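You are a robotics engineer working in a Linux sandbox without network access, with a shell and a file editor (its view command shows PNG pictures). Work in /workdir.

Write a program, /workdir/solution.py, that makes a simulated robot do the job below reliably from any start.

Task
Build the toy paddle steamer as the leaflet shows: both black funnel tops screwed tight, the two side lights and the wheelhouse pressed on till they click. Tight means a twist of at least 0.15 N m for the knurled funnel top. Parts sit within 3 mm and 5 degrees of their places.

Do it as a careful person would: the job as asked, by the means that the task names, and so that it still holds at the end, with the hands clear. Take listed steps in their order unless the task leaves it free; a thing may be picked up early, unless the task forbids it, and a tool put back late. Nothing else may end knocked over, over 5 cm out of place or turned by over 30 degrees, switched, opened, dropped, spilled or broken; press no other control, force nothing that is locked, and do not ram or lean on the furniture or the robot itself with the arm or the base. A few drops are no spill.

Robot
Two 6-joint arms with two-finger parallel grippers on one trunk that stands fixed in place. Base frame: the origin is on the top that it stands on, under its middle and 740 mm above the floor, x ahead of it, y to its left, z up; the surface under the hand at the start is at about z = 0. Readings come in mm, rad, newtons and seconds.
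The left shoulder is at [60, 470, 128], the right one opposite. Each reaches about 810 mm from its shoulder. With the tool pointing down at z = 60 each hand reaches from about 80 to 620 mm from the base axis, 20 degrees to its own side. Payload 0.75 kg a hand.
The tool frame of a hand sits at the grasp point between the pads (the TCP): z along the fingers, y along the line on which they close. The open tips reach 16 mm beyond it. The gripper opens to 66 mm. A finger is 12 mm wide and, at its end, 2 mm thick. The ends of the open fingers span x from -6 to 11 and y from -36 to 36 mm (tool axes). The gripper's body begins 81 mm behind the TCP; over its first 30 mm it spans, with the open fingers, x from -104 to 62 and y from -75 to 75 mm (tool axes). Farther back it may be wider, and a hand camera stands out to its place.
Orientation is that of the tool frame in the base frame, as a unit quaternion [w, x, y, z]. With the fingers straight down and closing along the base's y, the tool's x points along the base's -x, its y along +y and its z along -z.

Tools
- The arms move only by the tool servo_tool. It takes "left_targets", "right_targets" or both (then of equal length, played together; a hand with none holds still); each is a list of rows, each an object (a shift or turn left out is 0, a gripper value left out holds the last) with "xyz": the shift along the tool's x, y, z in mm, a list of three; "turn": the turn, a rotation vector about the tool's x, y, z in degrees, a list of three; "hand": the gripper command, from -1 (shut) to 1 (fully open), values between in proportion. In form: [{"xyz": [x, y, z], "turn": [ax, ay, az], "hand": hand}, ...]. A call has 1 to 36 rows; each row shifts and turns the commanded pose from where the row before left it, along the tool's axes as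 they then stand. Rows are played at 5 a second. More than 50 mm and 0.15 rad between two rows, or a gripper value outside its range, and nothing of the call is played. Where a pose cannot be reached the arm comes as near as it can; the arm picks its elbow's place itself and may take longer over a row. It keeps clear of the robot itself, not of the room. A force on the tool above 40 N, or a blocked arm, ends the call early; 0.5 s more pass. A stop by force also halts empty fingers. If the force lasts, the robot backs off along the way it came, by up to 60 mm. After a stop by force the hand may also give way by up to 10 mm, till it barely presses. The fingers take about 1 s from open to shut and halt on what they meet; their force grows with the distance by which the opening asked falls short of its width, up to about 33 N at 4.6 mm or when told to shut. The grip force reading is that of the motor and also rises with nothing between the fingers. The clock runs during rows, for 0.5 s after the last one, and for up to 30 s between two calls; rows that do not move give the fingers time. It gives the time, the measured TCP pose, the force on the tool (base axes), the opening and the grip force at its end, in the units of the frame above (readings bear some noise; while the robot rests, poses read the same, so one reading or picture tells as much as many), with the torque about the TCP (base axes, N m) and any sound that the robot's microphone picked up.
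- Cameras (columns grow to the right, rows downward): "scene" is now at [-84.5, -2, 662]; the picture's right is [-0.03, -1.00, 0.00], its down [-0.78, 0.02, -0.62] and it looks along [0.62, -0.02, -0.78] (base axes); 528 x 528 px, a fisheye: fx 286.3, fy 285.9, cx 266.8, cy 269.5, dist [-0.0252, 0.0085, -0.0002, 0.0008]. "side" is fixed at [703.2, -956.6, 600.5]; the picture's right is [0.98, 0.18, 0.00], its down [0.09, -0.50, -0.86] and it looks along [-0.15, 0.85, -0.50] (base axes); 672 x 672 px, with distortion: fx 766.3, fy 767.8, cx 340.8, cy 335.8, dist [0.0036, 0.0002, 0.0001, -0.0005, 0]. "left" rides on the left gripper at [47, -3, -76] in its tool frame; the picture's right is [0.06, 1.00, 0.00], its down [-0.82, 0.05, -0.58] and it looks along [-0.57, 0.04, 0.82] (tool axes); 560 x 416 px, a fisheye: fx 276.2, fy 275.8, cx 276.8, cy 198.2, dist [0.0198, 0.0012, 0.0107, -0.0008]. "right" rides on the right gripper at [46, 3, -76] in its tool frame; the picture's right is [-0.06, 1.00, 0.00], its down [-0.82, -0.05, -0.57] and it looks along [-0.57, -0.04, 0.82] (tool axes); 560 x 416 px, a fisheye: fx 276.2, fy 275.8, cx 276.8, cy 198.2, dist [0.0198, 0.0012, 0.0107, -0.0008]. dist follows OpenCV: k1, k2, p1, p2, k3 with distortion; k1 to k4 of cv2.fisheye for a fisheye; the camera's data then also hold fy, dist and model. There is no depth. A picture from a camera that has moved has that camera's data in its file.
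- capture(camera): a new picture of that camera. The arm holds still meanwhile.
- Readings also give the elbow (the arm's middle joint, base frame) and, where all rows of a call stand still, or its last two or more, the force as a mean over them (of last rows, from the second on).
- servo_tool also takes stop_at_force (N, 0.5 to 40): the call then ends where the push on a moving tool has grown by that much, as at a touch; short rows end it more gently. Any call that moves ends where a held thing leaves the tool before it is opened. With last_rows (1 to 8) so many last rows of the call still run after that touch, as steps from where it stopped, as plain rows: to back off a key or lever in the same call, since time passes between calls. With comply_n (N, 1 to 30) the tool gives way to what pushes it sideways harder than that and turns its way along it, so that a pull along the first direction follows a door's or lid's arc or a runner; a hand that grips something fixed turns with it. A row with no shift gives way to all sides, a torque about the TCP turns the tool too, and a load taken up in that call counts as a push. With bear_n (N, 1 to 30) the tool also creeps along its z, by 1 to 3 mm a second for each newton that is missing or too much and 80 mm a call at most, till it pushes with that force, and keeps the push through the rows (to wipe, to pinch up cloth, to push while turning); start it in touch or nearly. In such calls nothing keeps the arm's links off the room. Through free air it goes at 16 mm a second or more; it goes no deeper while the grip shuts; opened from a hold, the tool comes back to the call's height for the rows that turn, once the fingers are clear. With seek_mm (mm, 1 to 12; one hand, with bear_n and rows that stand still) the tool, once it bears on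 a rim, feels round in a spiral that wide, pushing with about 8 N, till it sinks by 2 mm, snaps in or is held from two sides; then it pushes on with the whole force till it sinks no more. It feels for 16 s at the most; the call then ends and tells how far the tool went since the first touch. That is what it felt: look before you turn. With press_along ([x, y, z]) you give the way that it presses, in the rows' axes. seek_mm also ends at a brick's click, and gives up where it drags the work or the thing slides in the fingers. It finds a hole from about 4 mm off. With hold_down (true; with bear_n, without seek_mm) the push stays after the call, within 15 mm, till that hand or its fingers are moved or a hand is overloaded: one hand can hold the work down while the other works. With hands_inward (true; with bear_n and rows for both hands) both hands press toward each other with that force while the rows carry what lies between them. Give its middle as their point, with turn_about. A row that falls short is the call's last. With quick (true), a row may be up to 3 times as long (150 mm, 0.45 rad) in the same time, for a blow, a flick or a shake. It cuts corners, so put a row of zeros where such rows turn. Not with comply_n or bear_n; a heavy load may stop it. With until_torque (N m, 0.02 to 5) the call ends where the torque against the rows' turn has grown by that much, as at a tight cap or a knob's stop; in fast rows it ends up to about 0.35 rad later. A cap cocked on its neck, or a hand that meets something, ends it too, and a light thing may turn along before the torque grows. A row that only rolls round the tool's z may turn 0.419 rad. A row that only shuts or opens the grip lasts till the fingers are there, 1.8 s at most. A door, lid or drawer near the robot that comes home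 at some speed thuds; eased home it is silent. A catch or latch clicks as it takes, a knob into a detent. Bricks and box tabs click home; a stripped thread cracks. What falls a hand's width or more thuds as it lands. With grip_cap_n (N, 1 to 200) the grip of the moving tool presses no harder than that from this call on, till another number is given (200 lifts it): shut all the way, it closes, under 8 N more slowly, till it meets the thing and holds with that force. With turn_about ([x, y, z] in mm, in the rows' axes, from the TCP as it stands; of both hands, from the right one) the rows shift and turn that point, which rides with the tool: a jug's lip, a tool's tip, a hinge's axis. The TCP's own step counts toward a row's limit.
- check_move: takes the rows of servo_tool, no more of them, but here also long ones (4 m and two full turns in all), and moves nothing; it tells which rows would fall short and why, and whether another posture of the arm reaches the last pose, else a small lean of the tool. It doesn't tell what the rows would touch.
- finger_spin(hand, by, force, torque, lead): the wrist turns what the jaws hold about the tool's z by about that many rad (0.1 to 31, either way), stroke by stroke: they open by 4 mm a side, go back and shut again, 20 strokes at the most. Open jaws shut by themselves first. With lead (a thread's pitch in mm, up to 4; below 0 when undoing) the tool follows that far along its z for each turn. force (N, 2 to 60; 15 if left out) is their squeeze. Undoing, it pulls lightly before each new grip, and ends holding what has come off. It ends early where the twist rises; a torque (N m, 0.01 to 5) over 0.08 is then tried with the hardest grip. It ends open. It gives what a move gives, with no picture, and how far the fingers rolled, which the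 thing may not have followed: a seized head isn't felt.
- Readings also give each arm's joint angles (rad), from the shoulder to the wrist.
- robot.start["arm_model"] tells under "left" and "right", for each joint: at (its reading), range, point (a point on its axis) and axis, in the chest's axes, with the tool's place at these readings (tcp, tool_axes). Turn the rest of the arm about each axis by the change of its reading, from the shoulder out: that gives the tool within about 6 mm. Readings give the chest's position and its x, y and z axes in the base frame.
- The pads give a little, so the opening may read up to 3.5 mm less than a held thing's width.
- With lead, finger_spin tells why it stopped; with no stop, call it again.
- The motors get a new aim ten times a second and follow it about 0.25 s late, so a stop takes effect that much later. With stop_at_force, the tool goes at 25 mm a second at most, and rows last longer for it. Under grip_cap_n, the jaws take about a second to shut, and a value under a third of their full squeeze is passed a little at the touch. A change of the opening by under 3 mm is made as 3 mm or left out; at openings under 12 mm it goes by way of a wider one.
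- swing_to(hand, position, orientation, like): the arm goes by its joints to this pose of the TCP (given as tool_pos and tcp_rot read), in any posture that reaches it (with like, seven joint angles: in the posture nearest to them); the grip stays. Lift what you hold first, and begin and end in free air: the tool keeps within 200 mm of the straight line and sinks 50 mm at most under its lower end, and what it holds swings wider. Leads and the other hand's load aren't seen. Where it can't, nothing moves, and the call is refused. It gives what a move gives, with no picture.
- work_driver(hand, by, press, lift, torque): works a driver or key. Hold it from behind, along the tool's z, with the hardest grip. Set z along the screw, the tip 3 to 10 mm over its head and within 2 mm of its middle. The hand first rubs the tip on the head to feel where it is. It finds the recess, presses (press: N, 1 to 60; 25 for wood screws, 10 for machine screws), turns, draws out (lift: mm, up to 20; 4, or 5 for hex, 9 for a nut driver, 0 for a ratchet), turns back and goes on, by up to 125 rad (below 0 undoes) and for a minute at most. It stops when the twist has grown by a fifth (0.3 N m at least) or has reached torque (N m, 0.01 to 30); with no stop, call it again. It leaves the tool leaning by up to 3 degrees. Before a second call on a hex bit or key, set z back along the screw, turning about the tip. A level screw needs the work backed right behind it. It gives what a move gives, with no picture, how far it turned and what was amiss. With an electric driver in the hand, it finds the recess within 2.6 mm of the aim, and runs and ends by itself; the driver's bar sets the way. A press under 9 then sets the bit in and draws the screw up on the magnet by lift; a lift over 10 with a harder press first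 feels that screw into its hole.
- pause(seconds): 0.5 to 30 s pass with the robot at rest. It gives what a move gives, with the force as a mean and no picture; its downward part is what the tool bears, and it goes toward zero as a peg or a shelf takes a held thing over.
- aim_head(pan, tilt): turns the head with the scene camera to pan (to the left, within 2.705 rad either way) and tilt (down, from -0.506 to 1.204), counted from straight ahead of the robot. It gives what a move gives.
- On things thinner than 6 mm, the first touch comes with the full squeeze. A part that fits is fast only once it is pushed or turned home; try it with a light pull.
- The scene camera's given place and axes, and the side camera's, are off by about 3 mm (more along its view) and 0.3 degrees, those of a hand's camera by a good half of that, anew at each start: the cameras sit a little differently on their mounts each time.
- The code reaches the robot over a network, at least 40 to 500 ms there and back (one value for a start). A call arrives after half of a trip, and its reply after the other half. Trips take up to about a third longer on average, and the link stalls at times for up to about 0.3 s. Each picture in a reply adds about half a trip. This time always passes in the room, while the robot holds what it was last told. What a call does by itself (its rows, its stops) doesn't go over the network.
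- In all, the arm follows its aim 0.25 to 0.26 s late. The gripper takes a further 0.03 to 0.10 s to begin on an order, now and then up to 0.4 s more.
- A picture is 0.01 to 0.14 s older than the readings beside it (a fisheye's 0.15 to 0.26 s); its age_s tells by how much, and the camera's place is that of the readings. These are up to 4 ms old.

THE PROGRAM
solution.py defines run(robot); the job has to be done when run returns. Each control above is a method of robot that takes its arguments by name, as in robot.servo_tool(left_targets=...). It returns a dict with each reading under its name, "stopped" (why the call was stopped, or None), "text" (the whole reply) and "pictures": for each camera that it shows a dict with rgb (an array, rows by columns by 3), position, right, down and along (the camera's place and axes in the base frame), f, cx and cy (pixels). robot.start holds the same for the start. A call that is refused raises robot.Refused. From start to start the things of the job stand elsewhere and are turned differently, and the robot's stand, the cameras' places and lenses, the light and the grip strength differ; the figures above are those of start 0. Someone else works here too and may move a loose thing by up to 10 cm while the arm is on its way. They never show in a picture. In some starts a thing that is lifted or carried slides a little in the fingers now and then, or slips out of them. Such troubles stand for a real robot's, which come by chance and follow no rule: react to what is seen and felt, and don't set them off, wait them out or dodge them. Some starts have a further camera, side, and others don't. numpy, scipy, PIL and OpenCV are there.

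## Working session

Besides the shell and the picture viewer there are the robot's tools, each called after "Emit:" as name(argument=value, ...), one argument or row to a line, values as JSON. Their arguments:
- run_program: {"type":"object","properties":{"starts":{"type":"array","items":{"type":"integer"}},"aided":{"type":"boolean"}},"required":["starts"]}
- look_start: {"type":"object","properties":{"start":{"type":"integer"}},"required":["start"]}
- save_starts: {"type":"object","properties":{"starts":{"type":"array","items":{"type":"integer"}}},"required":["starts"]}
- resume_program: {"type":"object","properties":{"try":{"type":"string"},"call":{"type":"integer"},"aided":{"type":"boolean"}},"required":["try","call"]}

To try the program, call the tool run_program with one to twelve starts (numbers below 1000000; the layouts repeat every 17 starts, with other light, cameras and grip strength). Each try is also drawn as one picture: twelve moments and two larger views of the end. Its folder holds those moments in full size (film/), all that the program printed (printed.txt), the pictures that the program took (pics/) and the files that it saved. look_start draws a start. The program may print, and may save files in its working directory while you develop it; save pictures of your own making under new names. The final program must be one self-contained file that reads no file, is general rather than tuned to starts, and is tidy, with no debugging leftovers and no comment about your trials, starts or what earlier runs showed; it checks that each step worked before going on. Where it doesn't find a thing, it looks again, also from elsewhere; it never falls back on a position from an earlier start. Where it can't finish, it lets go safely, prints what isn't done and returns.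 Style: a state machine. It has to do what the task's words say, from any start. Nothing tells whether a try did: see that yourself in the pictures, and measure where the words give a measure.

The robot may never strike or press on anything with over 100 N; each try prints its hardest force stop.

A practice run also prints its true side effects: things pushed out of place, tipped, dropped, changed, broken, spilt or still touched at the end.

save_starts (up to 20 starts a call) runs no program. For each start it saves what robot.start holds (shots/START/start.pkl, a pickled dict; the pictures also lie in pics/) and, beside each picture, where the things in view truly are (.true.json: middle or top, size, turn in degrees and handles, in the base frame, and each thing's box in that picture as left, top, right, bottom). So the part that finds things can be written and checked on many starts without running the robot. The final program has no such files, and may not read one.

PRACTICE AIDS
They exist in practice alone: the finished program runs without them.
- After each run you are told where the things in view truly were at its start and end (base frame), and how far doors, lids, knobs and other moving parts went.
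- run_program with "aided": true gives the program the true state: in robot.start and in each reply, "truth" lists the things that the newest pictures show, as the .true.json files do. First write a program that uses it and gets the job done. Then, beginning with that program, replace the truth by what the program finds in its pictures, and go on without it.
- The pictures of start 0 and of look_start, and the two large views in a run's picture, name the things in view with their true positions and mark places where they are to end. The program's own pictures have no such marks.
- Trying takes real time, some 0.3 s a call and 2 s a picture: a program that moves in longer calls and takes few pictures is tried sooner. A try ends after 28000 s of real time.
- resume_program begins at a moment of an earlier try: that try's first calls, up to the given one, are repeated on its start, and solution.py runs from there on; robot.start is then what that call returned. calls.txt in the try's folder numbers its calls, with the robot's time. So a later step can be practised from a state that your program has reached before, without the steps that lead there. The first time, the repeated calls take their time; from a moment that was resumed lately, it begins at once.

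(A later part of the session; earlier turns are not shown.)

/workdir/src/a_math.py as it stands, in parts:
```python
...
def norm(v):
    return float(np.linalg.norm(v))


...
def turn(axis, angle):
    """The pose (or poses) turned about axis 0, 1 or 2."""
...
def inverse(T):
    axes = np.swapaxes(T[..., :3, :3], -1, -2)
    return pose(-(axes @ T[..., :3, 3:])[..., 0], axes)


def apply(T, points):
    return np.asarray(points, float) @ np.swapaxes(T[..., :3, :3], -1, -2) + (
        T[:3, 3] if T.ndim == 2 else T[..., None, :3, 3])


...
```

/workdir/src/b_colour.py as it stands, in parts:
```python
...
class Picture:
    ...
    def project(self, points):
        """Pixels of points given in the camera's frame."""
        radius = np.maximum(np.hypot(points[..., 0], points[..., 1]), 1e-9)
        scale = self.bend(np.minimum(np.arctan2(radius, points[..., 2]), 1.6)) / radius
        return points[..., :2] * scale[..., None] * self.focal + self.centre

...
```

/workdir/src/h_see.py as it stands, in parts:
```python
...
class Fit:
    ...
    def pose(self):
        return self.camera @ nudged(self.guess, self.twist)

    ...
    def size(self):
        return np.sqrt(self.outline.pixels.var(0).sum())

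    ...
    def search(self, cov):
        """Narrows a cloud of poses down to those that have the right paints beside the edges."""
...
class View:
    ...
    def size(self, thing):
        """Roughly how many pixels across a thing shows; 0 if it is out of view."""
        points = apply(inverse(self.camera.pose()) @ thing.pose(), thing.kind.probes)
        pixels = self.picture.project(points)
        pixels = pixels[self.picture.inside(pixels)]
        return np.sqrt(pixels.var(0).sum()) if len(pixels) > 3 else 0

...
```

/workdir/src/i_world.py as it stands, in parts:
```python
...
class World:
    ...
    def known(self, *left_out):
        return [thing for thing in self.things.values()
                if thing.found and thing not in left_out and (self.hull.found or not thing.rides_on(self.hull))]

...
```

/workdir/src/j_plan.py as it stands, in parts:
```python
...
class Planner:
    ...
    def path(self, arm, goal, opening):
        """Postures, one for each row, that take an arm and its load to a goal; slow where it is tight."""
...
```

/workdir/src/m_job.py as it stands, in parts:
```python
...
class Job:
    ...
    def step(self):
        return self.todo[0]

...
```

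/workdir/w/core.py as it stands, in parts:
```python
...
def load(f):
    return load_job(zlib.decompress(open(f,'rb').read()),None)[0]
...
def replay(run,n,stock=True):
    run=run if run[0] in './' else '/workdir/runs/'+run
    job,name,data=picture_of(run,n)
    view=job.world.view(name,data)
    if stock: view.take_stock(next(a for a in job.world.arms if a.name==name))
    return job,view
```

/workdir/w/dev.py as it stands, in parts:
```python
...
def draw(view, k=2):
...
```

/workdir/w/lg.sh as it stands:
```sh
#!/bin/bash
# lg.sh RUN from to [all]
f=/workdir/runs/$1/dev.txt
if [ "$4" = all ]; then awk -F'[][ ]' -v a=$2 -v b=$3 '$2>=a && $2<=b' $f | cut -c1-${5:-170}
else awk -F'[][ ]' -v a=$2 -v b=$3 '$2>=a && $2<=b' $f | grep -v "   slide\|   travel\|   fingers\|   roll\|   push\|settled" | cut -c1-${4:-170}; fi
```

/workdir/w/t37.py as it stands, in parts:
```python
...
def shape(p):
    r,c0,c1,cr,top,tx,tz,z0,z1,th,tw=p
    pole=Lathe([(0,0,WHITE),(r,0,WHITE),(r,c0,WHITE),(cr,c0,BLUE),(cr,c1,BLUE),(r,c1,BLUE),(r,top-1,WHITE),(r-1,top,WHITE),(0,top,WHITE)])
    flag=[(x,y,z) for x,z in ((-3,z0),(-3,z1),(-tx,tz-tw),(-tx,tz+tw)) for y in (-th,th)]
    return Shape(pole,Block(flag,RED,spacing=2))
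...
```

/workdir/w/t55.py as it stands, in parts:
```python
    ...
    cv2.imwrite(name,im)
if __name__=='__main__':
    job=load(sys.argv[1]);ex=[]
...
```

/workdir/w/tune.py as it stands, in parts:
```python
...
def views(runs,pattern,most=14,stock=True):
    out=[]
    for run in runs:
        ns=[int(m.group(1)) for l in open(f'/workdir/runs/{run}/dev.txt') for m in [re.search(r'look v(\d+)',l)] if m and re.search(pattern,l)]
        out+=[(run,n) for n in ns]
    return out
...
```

```bash
cd /workdir/w; ./lg.sh 039_start84 262 325 200 | grep "look v\|FLIP\|plan"; cat ../src/h_see.py
```

```text
[262 440]   look v051 left hull:0.53 greenli:0.75 deck:0.24! bigtray:0.77
[265 445]   look v052 left hull:0.64 greenli:0.86 deck:0.23! roof:0.34! bigtray:0.66
[272 452]   look v053 left hull:0.56 paddlew:0.50 boiler:0.23! deck:0.28! greenli:0.78 roof:0.30! bigtray:0.66
[276 465]   look v054 right hull:0.69 aftfunn:0.76 greenli:0.47 captain:0.65 sailor:0.71 afttop:0.93 foretop:0.76 wheelho:0.67 smalltr:0.60
[276 465]   FLIPPED green light
[276 465]   plan green light right cost 15.3 lean 40 griptilt 50 w 16.0 at [432. -37.  20.] stop (array([410., -40.,   0.]), array([0., 0., 1.])) 7.3s
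[279 477]   look v055 right forefun:0.77 mast:0.33! aftfunn:0.73 captain:0.52 greenli:0.75 wheelho:0.66 smalltr:0.57
[286 484]   look v056 right mast:0.35! aftfunn:0.76 greenli:0.52 smalltr:0.49
[289 487]   look v057 right aftfunn:0.77 mast:0.37! greenli:0.41 smalltr:0.61
[296 495]   look v058 right mast:0.33! aftfunn:0.74 greenli:0.75 smalltr:0.56
[300 509]   look v059 left hull:0.64 deck:0.62 paddlew:0.54 boiler:0.57 greenli:0.52 bigtray:0.62
[300 509]   FLIPPED green light
[300 509]   plan green light left cost 18.0 lean 40 griptilt 50 w 16.0 at [432.  -3.  20.] stop (array([410., -40.,   0.]), array([0., 0., 1.])) 7.3s
[303 520]   look v060 left hull:0.56 captain:0.59 paddlew:0.47 boiler:0.57 deck:0.32! greenli:0.81 cabin:0.54 bigtray:0.58
[311 528]   look v061 left hull:0.56 greenli:0.82 deck:0.30! bigtray:0.89
[314 536]   look v062 left hull:0.67 paddlew:0.62 captain:0.47 greenli:0.42 boiler:0.55
[321 544]   look v063 left hull:0.73 forefun:0.70 captain:0.53 greenli:0.85 boiler:0.45! smalltr:0.60
[325 557]   look v064 right hull:0.62 paddlew:0.59 forefun:0.54 aftfunn:0.88 boiler:0.65 captain:0.71 foretop:0.97 sailor:0.68 greenli:0.92 smalltr:0.55
[325 557]   plan green light right cost 7.6 lean 30 griptilt 30 w 16.0 at [429.  -3.  22.] stop None 7.3s


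# ---------------------------------------------------------------------------
# Seeing: fitting the things' shapes to a picture
# ---------------------------------------------------------------------------

HARD_TO_FIT = [kind.shape for kind in FURNITURE + (HULL,)]
FEWEST_EDGES = 12


class Fit:
    """The pose near a guess at which a shape best fits a picture.

    The body lists that shape and what rides on it, each with its pose on the first.
    Twists are about the shape's origin, in the camera's axes; cov says how far to search.
    Lenience lowers the score that counts as good, for a thing that has proved hard to see.
    """

    def __init__(self, picture, camera, body, guess, others, lenience, cov, prior=None):
        self.picture, self.camera, self.body, self.others, self.lenience = picture, camera, body, others, lenience
        self.guess = inverse(camera) @ guess
        self.twist, self.score, self.count = np.zeros(6), 0.0, 0
        self.outline = self.trace(2.5)
        blur = self.blur(self.outline, cov) if len(self.outline) >= FEWEST_EDGES else 0
        self.searched = blur > 1.5
        if self.searched:
            self.search(cov)
            self.outline = self.trace(2.5)
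        if len(self.outline) >= FEWEST_EDGES:
            self.refine(cov if prior is None else prior, min(blur, self.size() / 4))

    def pose(self):
        return self.camera @ nudged(self.guess, self.twist)

    def trace(self, spacing):
        placed = [(shape, self.pose() @ T) for shape, T in self.body]
        return Outline(self.picture, self.camera, placed + self.others, spacing)

    def size(self):
        return np.sqrt(self.outline.pixels.var(0).sum())

    def slopes(self, outline):
        slopes = outline.slopes()
        return np.hstack([slopes, np.cross(outline.seen_at - self.guess[:3, 3] - self.twist[:3], slopes)])

    def blur(self, outline, cov):
        """How many pixels the edges may be off."""
        slopes = self.slopes(outline)
        return np.sqrt(np.percentile(((slopes @ cov) * slopes).sum(1), 80))

    def search(self, cov):
        """Narrows a cloud of poses down to those that have the right paints beside the edges."""
        random = np.random.default_rng(0)
        size = self.size()
        outline = self.trace(size / 6) if size > 20 else self.outline
        weight, mean = np.linalg.inv(cov), np.zeros(6)
        for _ in range(9 if len(outline) else 0):
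            blur = self.blur(outline, cov)
            if blur < 0.9:
                break
            count = int(np.clip(100 + 900 * blur / size, 150, 900))
            twists = mean + random.standard_normal((count, 6)) @ np.linalg.cholesky(cov).T
            pixels = self.picture.project(apply(nudged(self.guess, twists), outline.points))
            side = max(1.8, min(0.6 * blur, 0.25 * size, 9))
            score = outline.agreement(pixels, side).mean(1) - 0.002 * ((twists @ weight) * twists).sum(1)
            best = twists[np.argsort(score)[-14:]]
            mean, cov = best.mean(0), np.cov(best.T) + 0.06 * cov
        self.twist = mean

    def refine(self, cov, blur):
        """Draws the outline onto the picture's edges, allowing for a shape that looks a little fat or thin."""
        prior = np.pad(np.linalg.inv(cov), (0, 1))
        prior[6, 6] = 0.3 ** -2
        state = np.r_[self.twist, 0]
        for reach in [reach for reach in (10, 7, 5) if reach < blur] + [4, 3, 2, 2]:
            outline = self.outline
            offsets, sure, lit = outline.measure(reach)
            slopes = np.c_[self.slopes(outline), outline.own[0] * 1.0 - outline.own[1]]
            wanted = offsets + slopes[:, :6] @ state[:6]
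            for _ in range(2):
                misfit = wanted - slopes @ state
                weighted = slopes.T * sure / (1 + (misfit / (0.45 * reach)) ** 2) ** 2 / max(0.7, reach / 5) ** 2
                weight, pull = weighted @ slopes, weighted @ wanted
                state = np.linalg.solve(weight + prior, pull)
            self.twist = state[:6]
            outline.move(nudged(self.guess, self.twist))
        self.misfit, self.sure = wanted - slopes @ state, sure
        self.count = lit.sum()
        self.score = (sure * np.exp(-0.5 * self.misfit ** 2)).sum() / max(self.count, 1)
        fat = weight[:6, 6] / (weight[6, 6] + prior[6, 6])
        self.weight, self.pull = weight[:6, :6] - np.outer(fat, weight[6, :6]), pull[:6] - fat * pull[6]

    @property
    def good(self):
        return self.score > (0.27 if self.body[0][0] in HARD_TO_FIT else 0.36 - self.lenience) + 2.5 / max(self.count, 1)


class View:
    """A picture, the frame of the camera that took it, and what can be learnt from the two."""

    def __init__(self, world, camera, picture):
        self.world, self.camera, self.picture = world, camera, picture
        self.fits = {}
        u, v = np.meshgrid(np.arange(2, picture.width, 4), np.arange(2, picture.height, 4))
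        pixels, eye = np.c_[u.ravel(), v.ravel()], camera.pose()
        hits = Hits(world.arm_shapes(), eye[:3, 3], picture.rays(pixels) @ eye[:3, :3].T)
        covered = ((hits.body >= 0) | ~picture.inside(pixels, 3)).reshape(u.shape)
        self.covered = cv2.resize(cv2.dilate(np.uint8(covered), np.ones((3, 3), np.uint8)),
                                  (picture.width, picture.height), interpolation=cv2.INTER_NEAREST)

    def around(self, thing):
        """All that may hide a thing or lie behind it."""
        return self.world.placed(*self.world.family(thing)) + self.world.arm_shapes()

    def size(self, thing):
        """Roughly how many pixels across a thing shows; 0 if it is out of view."""
        points = apply(inverse(self.camera.pose()) @ thing.pose(), thing.kind.probes)
        pixels = self.picture.project(points)
        pixels = pixels[self.picture.inside(pixels)]
        return np.sqrt(pixels.var(0).sum()) if len(pixels) > 3 else 0

    def learn(self, frame, body, others, rough, cov=None, jolt=None):
        """Fits a body that rides on the frame, and learns from it if the fit is good.

        A rough shape misleads most about its distance. A poor fit is tried again as if after a jolt.
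        """
        belief = self.world.belief
        slope = belief.relative(frame, self.camera)
        shape, camera = body[0][0], self.camera.pose()
        sight = apply(inverse(camera) @ frame.pose(), shape.centre)
        blur = rough + norm(sight) / 2000
        noise = np.diag(sigmas(blur, blur / max(shape.radius, 40)) ** 2)
        noise[:3, :3] += np.outer(sight, sight) * (5 * rough / shape.radius) ** 2
        prior = slope @ belief.cov @ slope.T + noise
        fitted = partial(Fit, self.picture, camera, body, frame.pose(), others, frame.lenience)
        fit = fitted(2 * prior if cov is None else cov, prior)
        if fit.score < 0.55 and fit.searched:
            fit = max(fit, fitted(1e-6 * prior, prior), key=lambda fit: fit.score - 2.5 / max(fit.count, 1))
        if jolt is not None and fit.score < 0.55 and fit.count > 30:
            root = slope[:, frame.span] * jolt
            prior = prior + root @ root.T
            jolted = fitted(2 * prior, prior)
            if jolted.good and jolted.score > fit.score + 0.07 and jolted.count > 0.6 * fit.count:
                frame.loosen(jolt)
                fit = jolted
        if fit.good:
            belief.learn(slope, noise, fit.weight, fit.pull)
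        return fit

    def follow(self, thing, cov=None):
        jolt = None if thing.kind in FURNITURE else thing.jolt()
        fit = self.learn(thing, self.world.body(thing), self.around(thing), thing.kind.rough, cov, jolt)
        self.fits[thing] = fit
        if self.near(fit):
            thing.trust += 0.5 * (fit.score - thing.trust)
        return fit.good

    def calibrate(self, arm):
        """Finds how the camera sits on its mount, from the open fingers."""
        arm.calibrated = self.learn(arm.tool, [(OPEN_FINGERS, np.eye(4))], [], 0.1).good

    def follow_all(self, things):
        sizes = {thing: self.size(thing) for thing in things if thing.found}
        for thing in sorted(sizes, key=lambda thing: (thing.kind in FURNITURE, -sizes[thing])):
            if sizes[thing] > 7:
                self.follow(thing)

    def take_stock(self, arm):
        """Follows what is known, gives up on what is plainly gone, and looks for what is missing."""
        things = [thing for thing in self.world.things.values() if thing.kind not in (EASEL, BIN)]
        known = [thing for thing in self.world.known() if thing in things]
        self.follow_all(known)
        if self.lost():
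            arm.tool.loosen(sigmas(4, 0.02))
            self.follow_all([thing for thing in known if not self.saw(thing)])
        for thing in known:
            excused = self.saw_boat() if thing.kind is HULL else thing.parent is not None
            if excused or not self.missed(thing):
                continue
            if thing.kind not in TRAYS:
                (self.hunt if thing.kind is HULL else self.reconsider)(thing)
                thing.found = not self.gone(thing)
            elif self.near(self.fits[thing]) and self.fits[thing].count > 80:
                self.hunt(thing)
        if not all(thing.found for thing in things):
            self.discover([thing for thing in things if not thing.found or thing.parent is None and thing.trust < 0.68
                           and thing.kind not in FURNITURE + (HULL,)])

    def lost(self):
        """Whether most of what should show is missed, so that the camera is not where it is believed to be."""
        things = [thing for thing, fit in self.fits.items() if thing.kind not in FURNITURE and self.near(fit)]
        return sum(map(self.missed, things)) > max(1, sum(map(self.saw, things)))

    @staticmethod
    def near(fit):
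        """Whether a fit was made from near, and not at the picture's blurred rim."""
        return fit.count > 22 and norm(fit.guess[:3, 3]) < min(380, 1.5 * fit.guess[2, 3])

    def gone(self, thing):
        """Whether a thing's place is in plain view, without the thing."""
        return self.fits[thing].score < 0.22 and self.near(self.fits[thing])

    def reconsider(self, thing):
        """Finds a thing afresh from its patch of paint, in case it rests otherwise than was thought."""
        kind, eye = thing.kind, self.camera.pose()[:3, 3]
        thing.found = False
        patches = [(paint, count, rays) for paint in kind.patches for count, rays, _ in self.blobs(paint)
                   if (Hits([thing.placed()], eye, rays).body == 0).mean() > 0.3]
        thing.found = True
        rivals = [self.try_pose(thing, T, 2 + 0.1 * kind.shape.radius) for patch in patches for T in self.guesses(kind, *patch)]
        best = max([fit for fit in rivals if fit.good and self.fits_in(thing, fit.pose())],
                   key=lambda fit: fit.score, default=None)
        better = best is not None and best.score > self.try_pose(thing, thing.pose(), 1.5).score + 0.05
        if better:
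            self.adopt(thing, best.pose())
        return better

    def hunt(self, thing):
        """Looks all round its last place for a large thing that may have been pushed or turned."""
        T = thing.pose()
        for reach, turns in ((0, (0, -0.25, 0.25, -0.5, 0.5)), (45, (0, -0.4, 0.4)), (90, (0, -0.4, 0.4))):
            places = np.unique((reach * turn(2, np.arange(8) * np.pi / 4)[:, :3, 0]).round(), axis=0)
            fits = [self.try_pose(thing, nudged(T, np.r_[place, 0, 0, yaw]), 20) for place in places for yaw in turns]
            best = max(fits, key=lambda fit: fit.score * (fit.count > 80))
            if best.count > 80 and best.score > 0.5:
                self.adopt(thing, station_poses(station(best.pose())))
                return

    def saw(self, thing):
        return thing in self.fits and self.fits[thing].good

    def saw_boat(self, *left_out):
        """Whether the hull showed, or a large part that sits on it."""
        return any(self.saw(thing) for thing in self.world.family(self.world.hull) if thing.kind.large and thing not in left_out)

    def left_its_place(self, thing):
        fit = self.try_pose(thing, thing.pose(), 1)
        return fit.count > 22 and not fit.good

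    def missed(self, thing):
        """Whether a thing should have shown well, but is not where it is believed to be."""
        return thing in self.fits and self.fits[thing].count > 22 and not self.fits[thing].good

    def blobs(self, paint):
        """Patches of a paint that nothing known accounts for, the largest first.

        Each comes as its pixel count, some of its rays, and whether it is in whole view.
        """
        for v, u in self.picture.regions(paint):
            sample = np.random.default_rng(0).choice(len(u), min(len(u), 150), replace=False)
            pixels = np.c_[u, v][sample]
            camera = self.camera.pose()
            rays = self.picture.rays(pixels) @ camera[:3, :3].T
            hits = Hits(self.world.placed() + self.world.arm_shapes(), camera[:3, 3], rays)
            known = np.isin(hits.paint, (paint, UNSEEN, HOLE, PALE, STEEL) + (GLOSSY_BLACK,) * (paint == BLACK)) | ~self.picture.inside(pixels, 0)
            if known.mean() < 0.6 and rays[~known, 2].max() < -0.25:
                yield len(u) * (1 - known.mean()), rays[~known], not self.covered[v, u].any()

    def guesses(self, kind, paint, count, rays):
        """Poses in which a kind of thing would make such a patch."""
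        eye = self.camera.pose()[:3, 3]
        x, z, usual_area = kind.patches[paint]
        for rest in kind.rests:
            height, floor = apply(rest, (x, 0, z))[2], 0
            for _ in range(3):
                points = eye + rays * ((floor + height - eye[2]) / rays[:, 2:])
                middle = points.mean(0)
                floor = self.world.floor(middle) + 8 * (kind in PLATES)
            area = count * (norm(middle - eye) / self.picture.focal[0]) ** 2
            if not (0.25 < area / usual_area < 2.4 and on_table(middle)):
                continue
            if kind in FURNITURE:
                near = points[points[:, 0] < np.percentile(points[:, 0], 50)]
                yield pose((middle[0] - x, middle[1], 0))
                yield pose(((points.min(0) + points.max(0)) / 2 - (x, 0, 0)) * (1, 1, 0))
                yield pose((near[:, 0].min() - kind.shape.low[0], near[:, 1].mean(), 0))
                continue
            along = heading(np.linalg.svd(points - middle, full_matrices=False)[2][0])
            turns = 1 if kind.round and abs(rest[2, 2]) > 0.5 else 2 if kind.large else 8
            for yaw in along + np.arange(turns) * 2 * np.pi / turns:
                T = turn(2, yaw) @ rest
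                yield pose(middle - apply(T, (x, 0, z))) @ T

    def try_pose(self, thing, T, shift):
        """Fits a thing that lies somewhere near a pose."""
        to_camera = twist_map(np.zeros(3), self.camera.pose()[:3, :3].T)
        root = to_camera * resting_sigmas(thing.kind, T, shift)
        return Fit(self.picture, self.camera.pose(), self.world.body(thing), T, self.around(thing), thing.lenience,
                   root @ root.T)

    def adopt(self, thing, T):
        """Takes a thing to rest at about this pose, spun as before if it is round, and fits it there."""
        T = min(T @ thing.kind.same, key=lambda T: norm(difference(T, thing.pose())[3:]))
        thing.put(None, T, resting_sigmas(thing.kind, T, 50))
        root = twist_map(np.zeros(3), self.camera.pose()[:3, :3].T) * sigmas(0.3, 0.003)
        thing.found = self.follow(thing, root @ root.T)

    def discover(self, things):
        """Looks for things that are missing or in doubt, the large ones first.

        A part that is not in whole view is too easily mistaken, and is only marked for another look.
        """
        for large in (True, False):
            for paint in PAINTS:
                wanted = [thing for thing in things if paint in thing.kind.patches and thing.kind.large == large]
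                for count, rays, whole in self.blobs(paint) if wanted else ():
                    kinds = {thing.kind: thing for thing in sorted(wanted[::-1], key=lambda thing: -thing.trust * thing.found)
                             if whole and thing.kind not in FURNITURE + (HULL,) or not thing.found}
                    fits = [(self.try_pose(thing, T, 2 + 0.1 * kind.shape.radius), thing)
                            for kind, thing in kinds.items() for T in self.guesses(kind, paint, count, rays)]
                    fit, thing = max([(fit, thing) for fit, thing in fits if self.convincing(fit, thing, rays)],
                                     key=lambda pair: pair[0].score, default=(None, None))
                    if fit is None or thing.found and fit.score < thing.trust + 0.1:
                        continue
                    if thing.kind in FURNITURE or whole and norm(fit.guess[:3, 3]) < 330 + 4 * thing.kind.shape.radius:
                        self.adopt(thing, fit.pose())
                        thing.trust = fit.score
                    elif not thing.found:
                        thing.put(None, fit.pose(), 0)

    def convincing(self, fit, thing, rays):
        """Whether a fit is good, covers the patch, and leaves the thing outside all others."""
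        T = fit.pose()
        covered = (Hits([(thing.kind.shape, T)], fit.camera[:3, 3], rays).body == 0).mean()
        if thing.kind in FURNITURE or not fit.good or covered < 0.7:
            return thing.kind in FURNITURE and fit.good and covered > 0.55
        least = 0.68 if thing.kind is TOP else 0.42 + 4 / fit.count
        return self.fits_in(thing, T) and (thing.kind.large or fit.score > least - 1.5 * thing.lenience)

    def fits_in(self, thing, T):
        """Whether a thing at this pose is outside all others; a tray's thin rim does not count."""
        others = [other.placed() for other in self.world.known(thing) if other.kind not in TRAYS]
        apart = min((norm(apply(T, thing.kind.shape.centre) - apply(S, shape.centre)) for shape, S in others), default=99)
        return apart > 14 and gaps(others, apply(T, thing.kind.probes), 0).min() > -4


def station(T):
    """The x, y and heading of a pose."""
    return np.r_[T[:2, 3], heading(T[:3, 0])]


def station_poses(stations):
    return pose(stations * (1, 1, 0)) @ turn(2, stations[..., 2])
```

```bash
cd /workdir/w; cat > t58.py <<'EOF'
from core import *
import sys
run=sys.argv[1];name=sys.argv[2];ims=[]
for n in map(int,sys.argv[3:]):
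    job,view=replay(run,n);th=job.world.things[name]
    p=view.picture.project(apply(inverse(view.camera.pose())@th.pose(),th.kind.shape.centre[None]))[0].astype(int)
    print(n,th.pose()[:3,3],th.pose()[:3,2],view.fits[th].score,view.fits[th].count)
    raw=np.pad((np.clip(view.picture.rgb,0,1)[:,:,::-1]*255).astype(np.uint8),((50,50),(50,50),(0,0)))[p[1]+10:p[1]+90,p[0]+10:p[0]+90]
    d=np.pad(draw(view,4),((200,200),(200,200),(0,0)))[4*(p[1]+10):4*(p[1]+90),4*(p[0]+10):4*(p[0]+90)]
    ims.append(np.vstack([cv2.resize(raw,None,fx=4,fy=4,interpolation=cv2.INTER_CUBIC),d]))
cv2.imwrite('t.png',np.hstack(ims))
EOF
python t58.py 039_start84 "green light" 54 55 58 59 60
```

```text
54 [431.93 -41.49   7.76] [ 0.01  1.   -0.01] 0.46991755980751804 52.0
55 [431.68 -21.53   7.42] [ 0.02 -1.    0.01] 0.7530512713477358 28.0
58 [431.36  -1.32   7.68] [-0.01 -1.   -0.  ] 0.7501187386814938 27.0
59 [431.43  -0.15   7.19] [-0. -1. -0.] 0.5163888692479813 50.0
60 [431.67 -19.52   7.69] [ 0.    1.   -0.01] 0.8102988866833347 48.0
```

View /workdir/w/t.png

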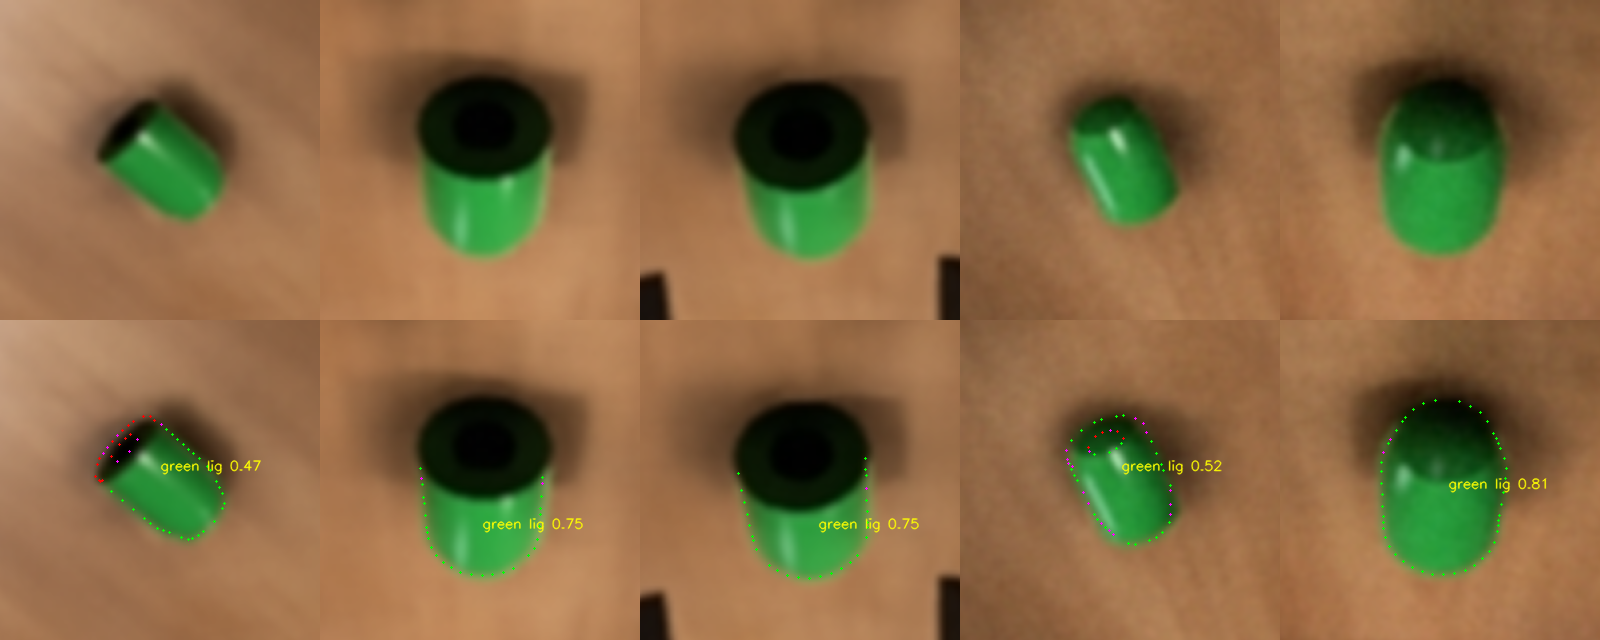

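```bash
cd /workdir/src; cat d_edges.py b_colour.py; grep -c FLIPPED ../runs/03[2-9]*/dev.txt | grep -v ":0"; grep -h FLIPPED ../runs/03[2-9]*/dev.txt | awk '{print $4,$5}' | sort | uniq -c
```

```text
# ---------------------------------------------------------------------------
# Edges: where a model says they are, and where the picture has them
# ---------------------------------------------------------------------------

class Outline:
    """The visible edge points of the first of the placed shapes, with the paint on either side."""

    def __init__(self, picture, camera, placed, spacing, side=1.6):
        shape, T = placed[0]
        self.picture = picture
        eye = camera[:3, 3]
        found = [solid.edges(apply(inverse(T), eye)) for solid in shape.solids]
        rows = np.vstack([rows[seen] for rows, seen in found])
        owner = np.concatenate([np.full(seen.sum(), n) for n, (_, seen) in enumerate(found)])
        self.points, self.tangents = rows[:, :3], rows[:, 3:]
        self.move(inverse(camera) @ T)
        keep = np.flatnonzero(picture.inside(self.pixels))
        direction = heading(self.across[keep]) % np.pi // 0.8
        cells = (self.pixels[keep] // spacing) @ [4, 4000] + direction
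        keep = keep[np.unique(cells, return_index=True)[1]] if spacing > 3 else keep
        pixels, across = self.pixels[keep], self.across[keep]
        probes = picture.rays(np.vstack([pixels - side * across, pixels + side * across]))
        hits = Hits(placed, eye, probes @ camera[:3, :3].T)
        depth, paint, rise, body, solid = (
            v.reshape(2, -1) for v in (hits.depth, hits.paint, hits.rise, hits.body, hits.solid))
        own = (body == 0) & (solid == owner[keep])
        distance = np.linalg.norm(self.seen_at[keep], axis=1)
        hidden = (depth < distance - np.where(own, 12, 2.5)).any(0) | (paint == UNSEEN).any(0)
        shaded = own.all(0) & (np.abs(rise[0] - rise[1]) > 0.7) & (paint[0] > UNSEEN)
        useful = own.any(0) & ~hidden & ((paint[0] != paint[1]) | shaded) & (paint.max(0) > UNSEEN)
        cells = (pixels // spacing) @ [400, 400000] + paint.T @ [1, 20]
        chosen = np.flatnonzero(useful)[np.unique(cells[useful], return_index=True)[1]]
        self.rows = keep[chosen]
        self.points, self.tangents = self.points[self.rows], self.tangents[self.rows]
        self.paint, self.own = paint[:, chosen], body[:, chosen] == 0
        self.step = np.where(self.paint[0] == self.paint[1], np.sign(rise[1] - rise[0])[chosen], 0)
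        self.move(inverse(camera) @ T)

    def __len__(self):
        return len(self.points)

    def move(self, in_camera):
        """Projects the points anew, for another pose of the shape in the camera's frame."""
        self.seen_at = apply(in_camera, self.points)
        self.pixels = self.picture.project(self.seen_at)
        run = self.picture.project(self.seen_at + 0.1 * self.tangents @ in_camera[:3, :3].T) - self.pixels
        self.across = unit(run[:, ::-1] * [1, -1])

    def slopes(self):
        """Pixels across each edge for one mm along each axis of the camera."""
        moved = self.picture.project(self.seen_at + 0.01 * np.eye(3)[:, None])
        return ((moved - self.pixels) * self.across).sum(2).T * 100

    def agreement(self, pixels, *sides):
        """How well the paints on both sides fit, for edges at pixels (..., point, 2), at the best of some distances."""
        fit = 1.0
        for a, b in ((0, 1), (1, 0)):
            at = pixels + (a - b) * np.reshape(sides, (-1,) + (1,) * pixels.ndim) * self.across
            match = self.picture.matches(self.paint[a], at)
            unlike = 1 - self.picture.matches(self.paint[b], at)
            known = self.paint[a] > UNSEEN
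            background = np.maximum(match, (0.4 + 0.5 * self.picture.matches(SHADOW, at)) * unlike)
            other = np.where(self.own[a] | (self.paint[a] == self.paint[b]), match, background)
            fit = fit * np.where(known, other, np.where(self.paint[a] == HOLE, 0.6 + 0.4 * unlike, unlike)).max(0)
        return fit

    def measure(self, reach):
        """Offsets of the picture's edges along the normals, how sure each is, and whether it is lit."""
        steps = np.arange(-reach - 1.5, reach + 1.6, 0.5)
        line = self.pixels + steps[:, None, None] * self.across
        run = self.across[:, ::-1] * [0.8, -0.8]
        strip = sum(self.picture.colours(line + k * run) for k in (-1, 0, 1)) / 3
        change = strip[2:] - strip[:-2]
        strength = np.linalg.norm(change, axis=2) / np.sqrt(np.abs(strip[1:-1].max(2)) + 0.15)
        darker_hole = (self.paint[0] == HOLE) * 1.0 - (self.paint[1] == HOLE)
        wanted = np.where(np.maximum(*self.paint) == WHITE, self.step + darker_hole, self.step)
        before, middle, after = strength[:-2], strength[1:-1], strength[2:]
        peak = (middle > before) & (middle >= after) & (change[1:-1].sum(2) * wanted >= 0)
        offsets = steps[2:-2, None] + 0.25 * (before - after) / np.minimum(before - 2 * middle + after, -1e-9)
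        sure = peak * middle ** 2 / (middle ** 2 + 0.06 ** 2) * self.agreement(line[2:-2], 2.0, 3.5)
        best = (sure * np.exp(-0.5 * (steps[2:-2, None] / reach) ** 2)).argmax(0)
        column = np.arange(len(self))
        sure = sure[best, column]
        lit = np.maximum(np.clip(strip.max((0, 2)) / 0.12 - 0.6, 0, 1), sure)
        return np.where(sure > 0.15, offsets[best, column], 0), np.where(sure > 0.15, sure, 0), lit


# ---------------------------------------------------------------------------
# Colours and pictures
# ---------------------------------------------------------------------------

(ANY, HOLE, UNSEEN, WOOD, TEAL, BLUE, RED, YELLOW, TAN, GREEN, ORANGE,
 WHITE, GREY, PALE, STEEL, BLACK, SKIN, GLOSSY_BLACK, GLARING_YELLOW, SHADOW) = range(20)

# For each paint: hue and its leeway (degrees), saturation range, brightness range.
PAINTS = {
    WOOD: (28, 5, 0.30, 0.70, 0.15, 0.85),
    TEAL: (189, 7, 0.20, 0.70, 0.08, 1.00),
    BLUE: (220, 7, 0.30, 1.00, 0.09, 1.00),
    RED: (1, 6, 0.45, 1.00, 0.12, 1.00),
    YELLOW: (44, 8, 0.58, 1.00, 0.15, 1.00),
    TAN: (40, 4, 0.33, 0.62, 0.45, 1.00),
    GREEN: (130, 16, 0.33, 1.00, 0.09, 1.00),
    ORANGE: (24, 5, 0.70, 1.00, 0.50, 1.00),
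    WHITE: (0, 180, 0.00, 0.18, 0.35, 1.00),
    GREY: (0, 180, 0.00, 0.28, 0.10, 0.60),
    PALE: (0, 180, 0.00, 0.25, 0.15, 1.00),
    STEEL: (0, 180, 0.00, 0.35, 0.08, 1.00),
    BLACK: (0, 180, 0.00, 1.00, 0.00, 0.24),
    SKIN: (26, 8, 0.25, 0.60, 0.22, 1.00),
    GLOSSY_BLACK: (0, 180, 0.00, 0.10, 0.00, 0.58),
    GLARING_YELLOW: (52, 6, 0.33, 1.00, 0.30, 1.00),
    SHADOW: (0, 180, 0.00, 1.00, 0.00, 0.00),
}
USUAL_COLOURS = {WOOD: (0.562, 0.41, 0.275), TEAL: (0.414, 0.60, 0.63)}
TABLE_DEPTH, TABLE_HALF_WIDTH = 700, 780


def on_table(points, margin=0.0):
    x, y = points[..., 0], points[..., 1]
    return (x > margin) & (x < TABLE_DEPTH - margin) & (np.abs(y) < TABLE_HALF_WIDTH - margin)


def camera_pose(data):
    u, _, vt = np.linalg.svd(np.array([data["right"], data["down"], data["along"]], float).T)
    return pose(data["position"], u @ vt)


def paint_matches(rgb, paints, shade=1.0):
    """How well each pixel fits each of the paints, from 0 to 1; shade lets them be darker."""
    hue, saturation, value = cv2.split(cv2.cvtColor(rgb, cv2.COLOR_RGB2HSV))
    grain = 0.012 / (value + 0.01)
    hue_blur, saturation_blur = 2 + 60 * grain / (saturation + 0.05), 0.06 + grain
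    match = np.zeros((SHADOW + 1,) + hue.shape, np.float32)
    for paint in paints:
        middle, leeway, pale, vivid, dark, bright = PAINTS[paint]
        off = (np.maximum(180 - np.abs(np.abs(hue - middle) - 180) - leeway, 0) / hue_blur) ** 2
        off += (np.maximum(np.maximum(pale - saturation, saturation - vivid), 0) / saturation_blur) ** 2
        off += (np.maximum(shade * dark - value, 0) / (0.2 * shade * dark + 0.001)) ** 2
        if bright < 1:
            off += (np.maximum(value - bright, 0) / 0.07) ** 2
        match[paint] = np.exp(-0.5 * np.minimum(off, 30))
    match[GLOSSY_BLACK] = np.maximum(match[GLOSSY_BLACK], match[BLACK])
    match[YELLOW] = np.maximum(match[YELLOW], match[GLARING_YELLOW])
    return match


class Picture:
    """One picture, with its lens and with how well each pixel matches each paint."""

    def __init__(self, data):
        self.raw = cv2.GaussianBlur(data["rgb"].astype(np.float32) / 255, (0, 0), 0.6)
        self.height, self.width = self.raw.shape[:2]
        self.focal = np.array([data["f"], data.get("fy", data["f"])])
        self.centre = np.array([data["cx"], data["cy"]])
        self.dist = np.array(data["dist"], float)
        self.read_pose = camera_pose(data)
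        self.rgb = self.match = None

    def cast(self, camera, gain, placed):
        """The gain that gives table and trays their usual colours, and its weight.

        The placed shapes are left out, and so are deep shadows; wood's glare misleads.
        """
        u, v = grid(np.arange(4, self.width, 6), np.arange(4, self.height, 6))
        rays = self.rays(np.c_[u, v]) @ camera[:3, :3].T
        floor = camera[:3, 3] - rays * (camera[2, 3] / np.minimum(rays[:, 2:], -1e-6))
        lit = np.abs(self.raw[v, u].max(1) - 0.62) < 0.36
        samples = self.raw[v, u][on_table(floor, 20) & lit & (Hits(placed, camera[:3, 3], rays).body < 0)]
        weight = 0.001
        for _ in range(3 if len(samples) else 0):
            match = paint_matches(samples[None] * np.float32(gain), USUAL_COLOURS)[:, 0]
            wood, teal = (np.log(usual / (samples[match[paint] > 0.2] + 0.005)) for paint, usual in USUAL_COLOURS.items())
            teal = teal[teal[:, 1] < np.log(gain[1]) + 0.6]
            both = np.vstack([wood, teal])
            if len(both) > 150:
                tint, weight = (teal, 1) if len(teal) > 80 else (both, 0.1)
                gain = np.exp(np.median(tint - tint[:, 1:2], 0) + np.median(both[:, 1]))
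        return gain, weight

    def balance(self, gain):
        self.rgb = self.raw * np.float32(gain)
        self.match = paint_matches(self.rgb, PAINTS, 0.55)

    def regions(self, paint):
        """The rows and columns of each region that has a paint; tan is also told from wood that looks like it."""
        match = paint_matches(self.rgb, [paint, WOOD])
        for least in [np.maximum(match[WOOD], 0.5)] * (paint == TAN) + [0.5]:
            mask = cv2.morphologyEx(np.uint8(match[paint] > least), cv2.MORPH_OPEN, np.ones((2, 2), np.uint8))
            if paint == TEAL:
                mask = cv2.morphologyEx(mask, cv2.MORPH_CLOSE, np.ones((15, 15), np.uint8))
            _, labels, stats, _ = cv2.connectedComponentsWithStats(mask)
            for label in np.argsort(-stats[1:, 4])[:25] + 1:
                if stats[label, 4] >= 12:
                    yield np.nonzero(labels == label)

    def bend(self, angle):
        square = angle * angle
        k = self.dist
        return angle * (1 + square * (k[0] + square * (k[1] + square * (k[2] + square * k[3]))))

    def project(self, points):
        """Pixels of points given in the camera's frame."""
        radius = np.maximum(np.hypot(points[..., 0], points[..., 1]), 1e-9)
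        scale = self.bend(np.minimum(np.arctan2(radius, points[..., 2]), 1.6)) / radius
        return points[..., :2] * scale[..., None] * self.focal + self.centre

    def rays(self, pixels):
        """Unit rays through pixels, in the camera's frame."""
        flat = (np.asarray(pixels, float) - self.centre) / self.focal
        bent = np.maximum(np.linalg.norm(flat, axis=-1, keepdims=True), 1e-9)
        angles = np.linspace(0, 1.6, 400)
        angle = np.interp(bent, self.bend(angles), angles)
        return np.concatenate([flat / bent * np.sin(angle), np.cos(angle)], -1)

    def inside(self, pixels, margin=4):
        u, v = pixels[..., 0], pixels[..., 1]
        return ((u > margin) & (v > margin) & (u < self.width - 1 - margin) & (v < self.height - 1 - margin)
                & (np.linalg.norm((pixels - self.centre) / self.focal, axis=-1) < 1.05))

    def matches(self, paint, pixels):
        u = np.clip(np.rint(pixels[..., 0]).astype(int), 0, self.width - 1)
        v = np.clip(np.rint(pixels[..., 1]).astype(int), 0, self.height - 1)
        return self.match[paint, v, u]

    def colours(self, pixels):
        pixels = pixels.astype(np.float32)
        return cv2.remap(self.rgb, pixels[..., 0], pixels[..., 1], cv2.INTER_CUBIC, borderMode=cv2.BORDER_REPLICATE)
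../runs/032_start48/dev.txt:2
../runs/032_start49/dev.txt:1
../runs/032_start52/dev.txt:6
../runs/032_start53/dev.txt:1
../runs/032_start57/dev.txt:1
../runs/032_start59/dev.txt:4
../runs/032_start67/dev.txt:4
../runs/032_start70/dev.txt:7
../runs/032_start72/dev.txt:1
../runs/036_start5/dev.txt:1
../runs/037_start5/dev.txt:1
../runs/038_start5/dev.txt:1
../runs/039_start62/dev.txt:1
../runs/039_start63/dev.txt:2
../runs/039_start65/dev.txt:2
../runs/039_start68/dev.txt:1
../runs/039_start69/dev.txt:1
../runs/039_start74/dev.txt:1
../runs/039_start75/dev.txt:2
../runs/039_start76/dev.txt:1
../runs/039_start84/dev.txt:3
      3 aft funnel
      5 boiler 
      2 captain 
      2 deck 
      7 fore funnel
      2 fore top
      9 green light
      1 life ring
      2 mast 
      4 paddle wheel
      5 red light
      1 sailor 
      1 wheelhouse 
```

```bash
cd /workdir/w; cat > t59.py <<'EOF'
from core import *
seen={}
for run in sorted(glob.glob('../runs/02[79]_start*')+glob.glob('../runs/03[0-9]_start*')):
    fs=sorted(glob.glob(run+'/s*_choose.pkl'))
    if not fs or not os.path.exists(run+'/s0000_survey.pkl'): continue
    try: job=load(fs[0])
    except Exception: continue
    n=int(run.split('start')[1])
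    seen.setdefault(n%17,[]).append((run[8:],[t.name for t in job.world.known() if abs(t.pose()[2,2])<.5], len(os.listdir(run+'/pics')) if os.path.exists(run+'/pics') else 0))
for k in sorted(seen): print(k,seen[k])
EOF
python t59.py; grep  "FLIPPED.*light" ../runs/03[2-9]*/dev.txt
```

```text
0 [('032_start51', ['paddle wheel', 'green light', 'red light'], 0), ('039_start68', ['paddle wheel', 'green light', 'red light', 'aft top'], 382)]
1 [('032_start52', ['paddle wheel', 'green light', 'red light', 'fore funnel', 'fore top'], 0), ('039_start69', ['paddle wheel', 'green light', 'red light'], 428)]
2 [('027_start36', ['paddle wheel', 'green light', 'red light'], 0), ('032_start53', ['paddle wheel', 'green light', 'red light'], 0), ('032_start70', ['paddle wheel', 'green light', 'red light'], 0)]
3 [('027_start54', ['paddle wheel', 'green light'], 0), ('032_start71', ['paddle wheel', 'green light'], 0)]
4 [('027_start55', ['paddle wheel', 'green light', 'red light'], 0), ('032_start72', ['paddle wheel', 'green light', 'red light'], 0)]
5 [('035_start5', ['paddle wheel', 'green light', 'red light', 'aft top'], 32)]
6 [('027_start40', ['paddle wheel', 'green light', 'red light', 'aft top'], 0), ('032_start57', ['paddle wheel', 'green light', 'red light'], 0), ('039_start74', ['paddle wheel', 'green light', 'red light'], 342)]
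7 [('027_start58', ['paddle wheel', 'green light', 'red light'], 0), ('039_start75', ['paddle wheel', 'green light', 'red light'], 378)]
8 [('027_start42', ['paddle wheel', 'green light', 'red light'], 0), ('032_start59', ['boiler', 'paddle wheel', 'green light', 'red light'], 0), ('039_start76', ['paddle wheel', 'green light', 'red light'], 554)]
9 [('027_start43', ['paddle wheel', 'green light', 'red light'], 0), ('039_start60', ['paddle wheel', 'green light', 'red light'], 380)]
10 [('027_start44', ['paddle wheel', 'green light', 'red light'], 0), ('039_start61', ['paddle wheel', 'green light', 'red light'], 344)]
11 [('027_start45', ['paddle wheel', 'green light', 'red light'], 0), ('039_start62', ['paddle wheel', 'green light', 'red light'], 322)]
12 [('027_start46', ['paddle wheel', 'red light'], 0), ('039_start63', ['paddle wheel', 'red light'], 376)]
13 [('027_start64', ['paddle wheel', 'green light', 'red light'], 0), ('032_start81', ['paddle wheel', 'green light', 'red light'], 0)]
14 [('032_start48', ['paddle wheel', 'green light', 'red light', 'aft funnel'], 0), ('039_start65', ['paddle wheel', 'green light', 'red light', 'fore funnel'], 344)]
15 [('032_start49', ['paddle wheel', 'green light', 'red light', 'fore funnel'], 0), ('039_start66', ['paddle wheel', 'green light', 'red light'], 336)]
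16 [('027_start50', ['paddle wheel', 'green light', 'red light'], 0), ('032_start67', ['paddle wheel', 'green light', 'red light'], 0), ('039_start84', ['paddle wheel', 'green light', 'red light'], 442)]
../runs/032_start52/dev.txt:[233 471]   FLIPPED red light
../runs/032_start52/dev.txt:[256 516]   FLIPPED red light
../runs/032_start53/dev.txt:[168 345]   FLIPPED green light
../runs/032_start72/dev.txt:[150 297]   FLIPPED red light
../runs/036_start5/dev.txt:[82 137]   FLIPPED green light
../runs/037_start5/dev.txt:[44 86]   FLIPPED green light
../runs/038_start5/dev.txt:[44 86]   FLIPPED green light
../runs/039_start62/dev.txt:[158 262]   FLIPPED green light
../runs/039_start65/dev.txt:[122 194]   FLIPPED green light
../runs/039_start68/dev.txt:[151 316]   FLIPPED green light
../runs/039_start69/dev.txt:[267 449]   FLIPPED red light
../runs/039_start84/dev.txt:[276 465]   FLIPPED green light
../runs/039_start84/dev.txt:[300 509]   FLIPPED green light
../runs/039_start84/dev.txt:[359 610]   FLIPPED red light
```

```bash
cd /workdir/w; cat > t60.py <<'EOF'
from core import *
import sys,re
from multiprocessing import Pool
def one(run):
    log=open(f'../runs/{run}/dev.txt').read().split('\n');out=[]
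    for name,key in (('green light','greenli'),('red light','redligh')):
        looks=[];last=None
        for l in log:
            m=re.search(r'look v(\d+)',l)
            if m and key in l: looks.append(int(m.group(1)))
            if 'TICK_OFF '+name in l: break
        # true axis: that believed at the next take
        takes=[(int(f.split('/s')[-1][:4]),load(f)) for f in sorted(glob.glob(f'../runs/{run}/s*_take.pkl'))[:16]]
        takes=[(c,j.world.things[name].pose()) for c,j in takes if j.step.part==name]
        for n in looks:
            job=load(f'../runs/{run}/w{n:03d}.pkl');th=job.world.things[name]
            if th.parent is not None or abs(th.pose()[2,2])>.5: continue
            job,view=replay(run,n);th=job.world.things[name]
            c=apply(th.pose(),th.kind.shape.centre);eye=view.camera.pose()[:3,3]
            if not th.found or abs(th.pose()[2,2])>.5 or norm(c-eye)>260 or view.size(th)<8: continue
            same=[T for _,T in takes if norm(apply(T,th.kind.shape.centre)-c)<12]
            if not same: continue
            T=th.pose()
            if same[-1][:3,2]@T[:3,2]<0: T=pose(c)@turn(2,np.pi)@pose(-c)@T
            out.append((run,n,name,T,pickle.dumps(None)))
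    return out
if __name__=='__main__':
    runs=[os.path.basename(r) for r in sorted(glob.glob('../runs/039_start*'))]
    with Pool(2) as p: res=sum(p.map(one,runs),[])
    pickle.dump(res,open('lights.pkl','wb'));print(len(res))
EOF
time OPENBLAS_NUM_THREADS=1 python t60.py
```

```text
209
real	1m6.393s
user	1m57.997s
sys	0m1.492s
```

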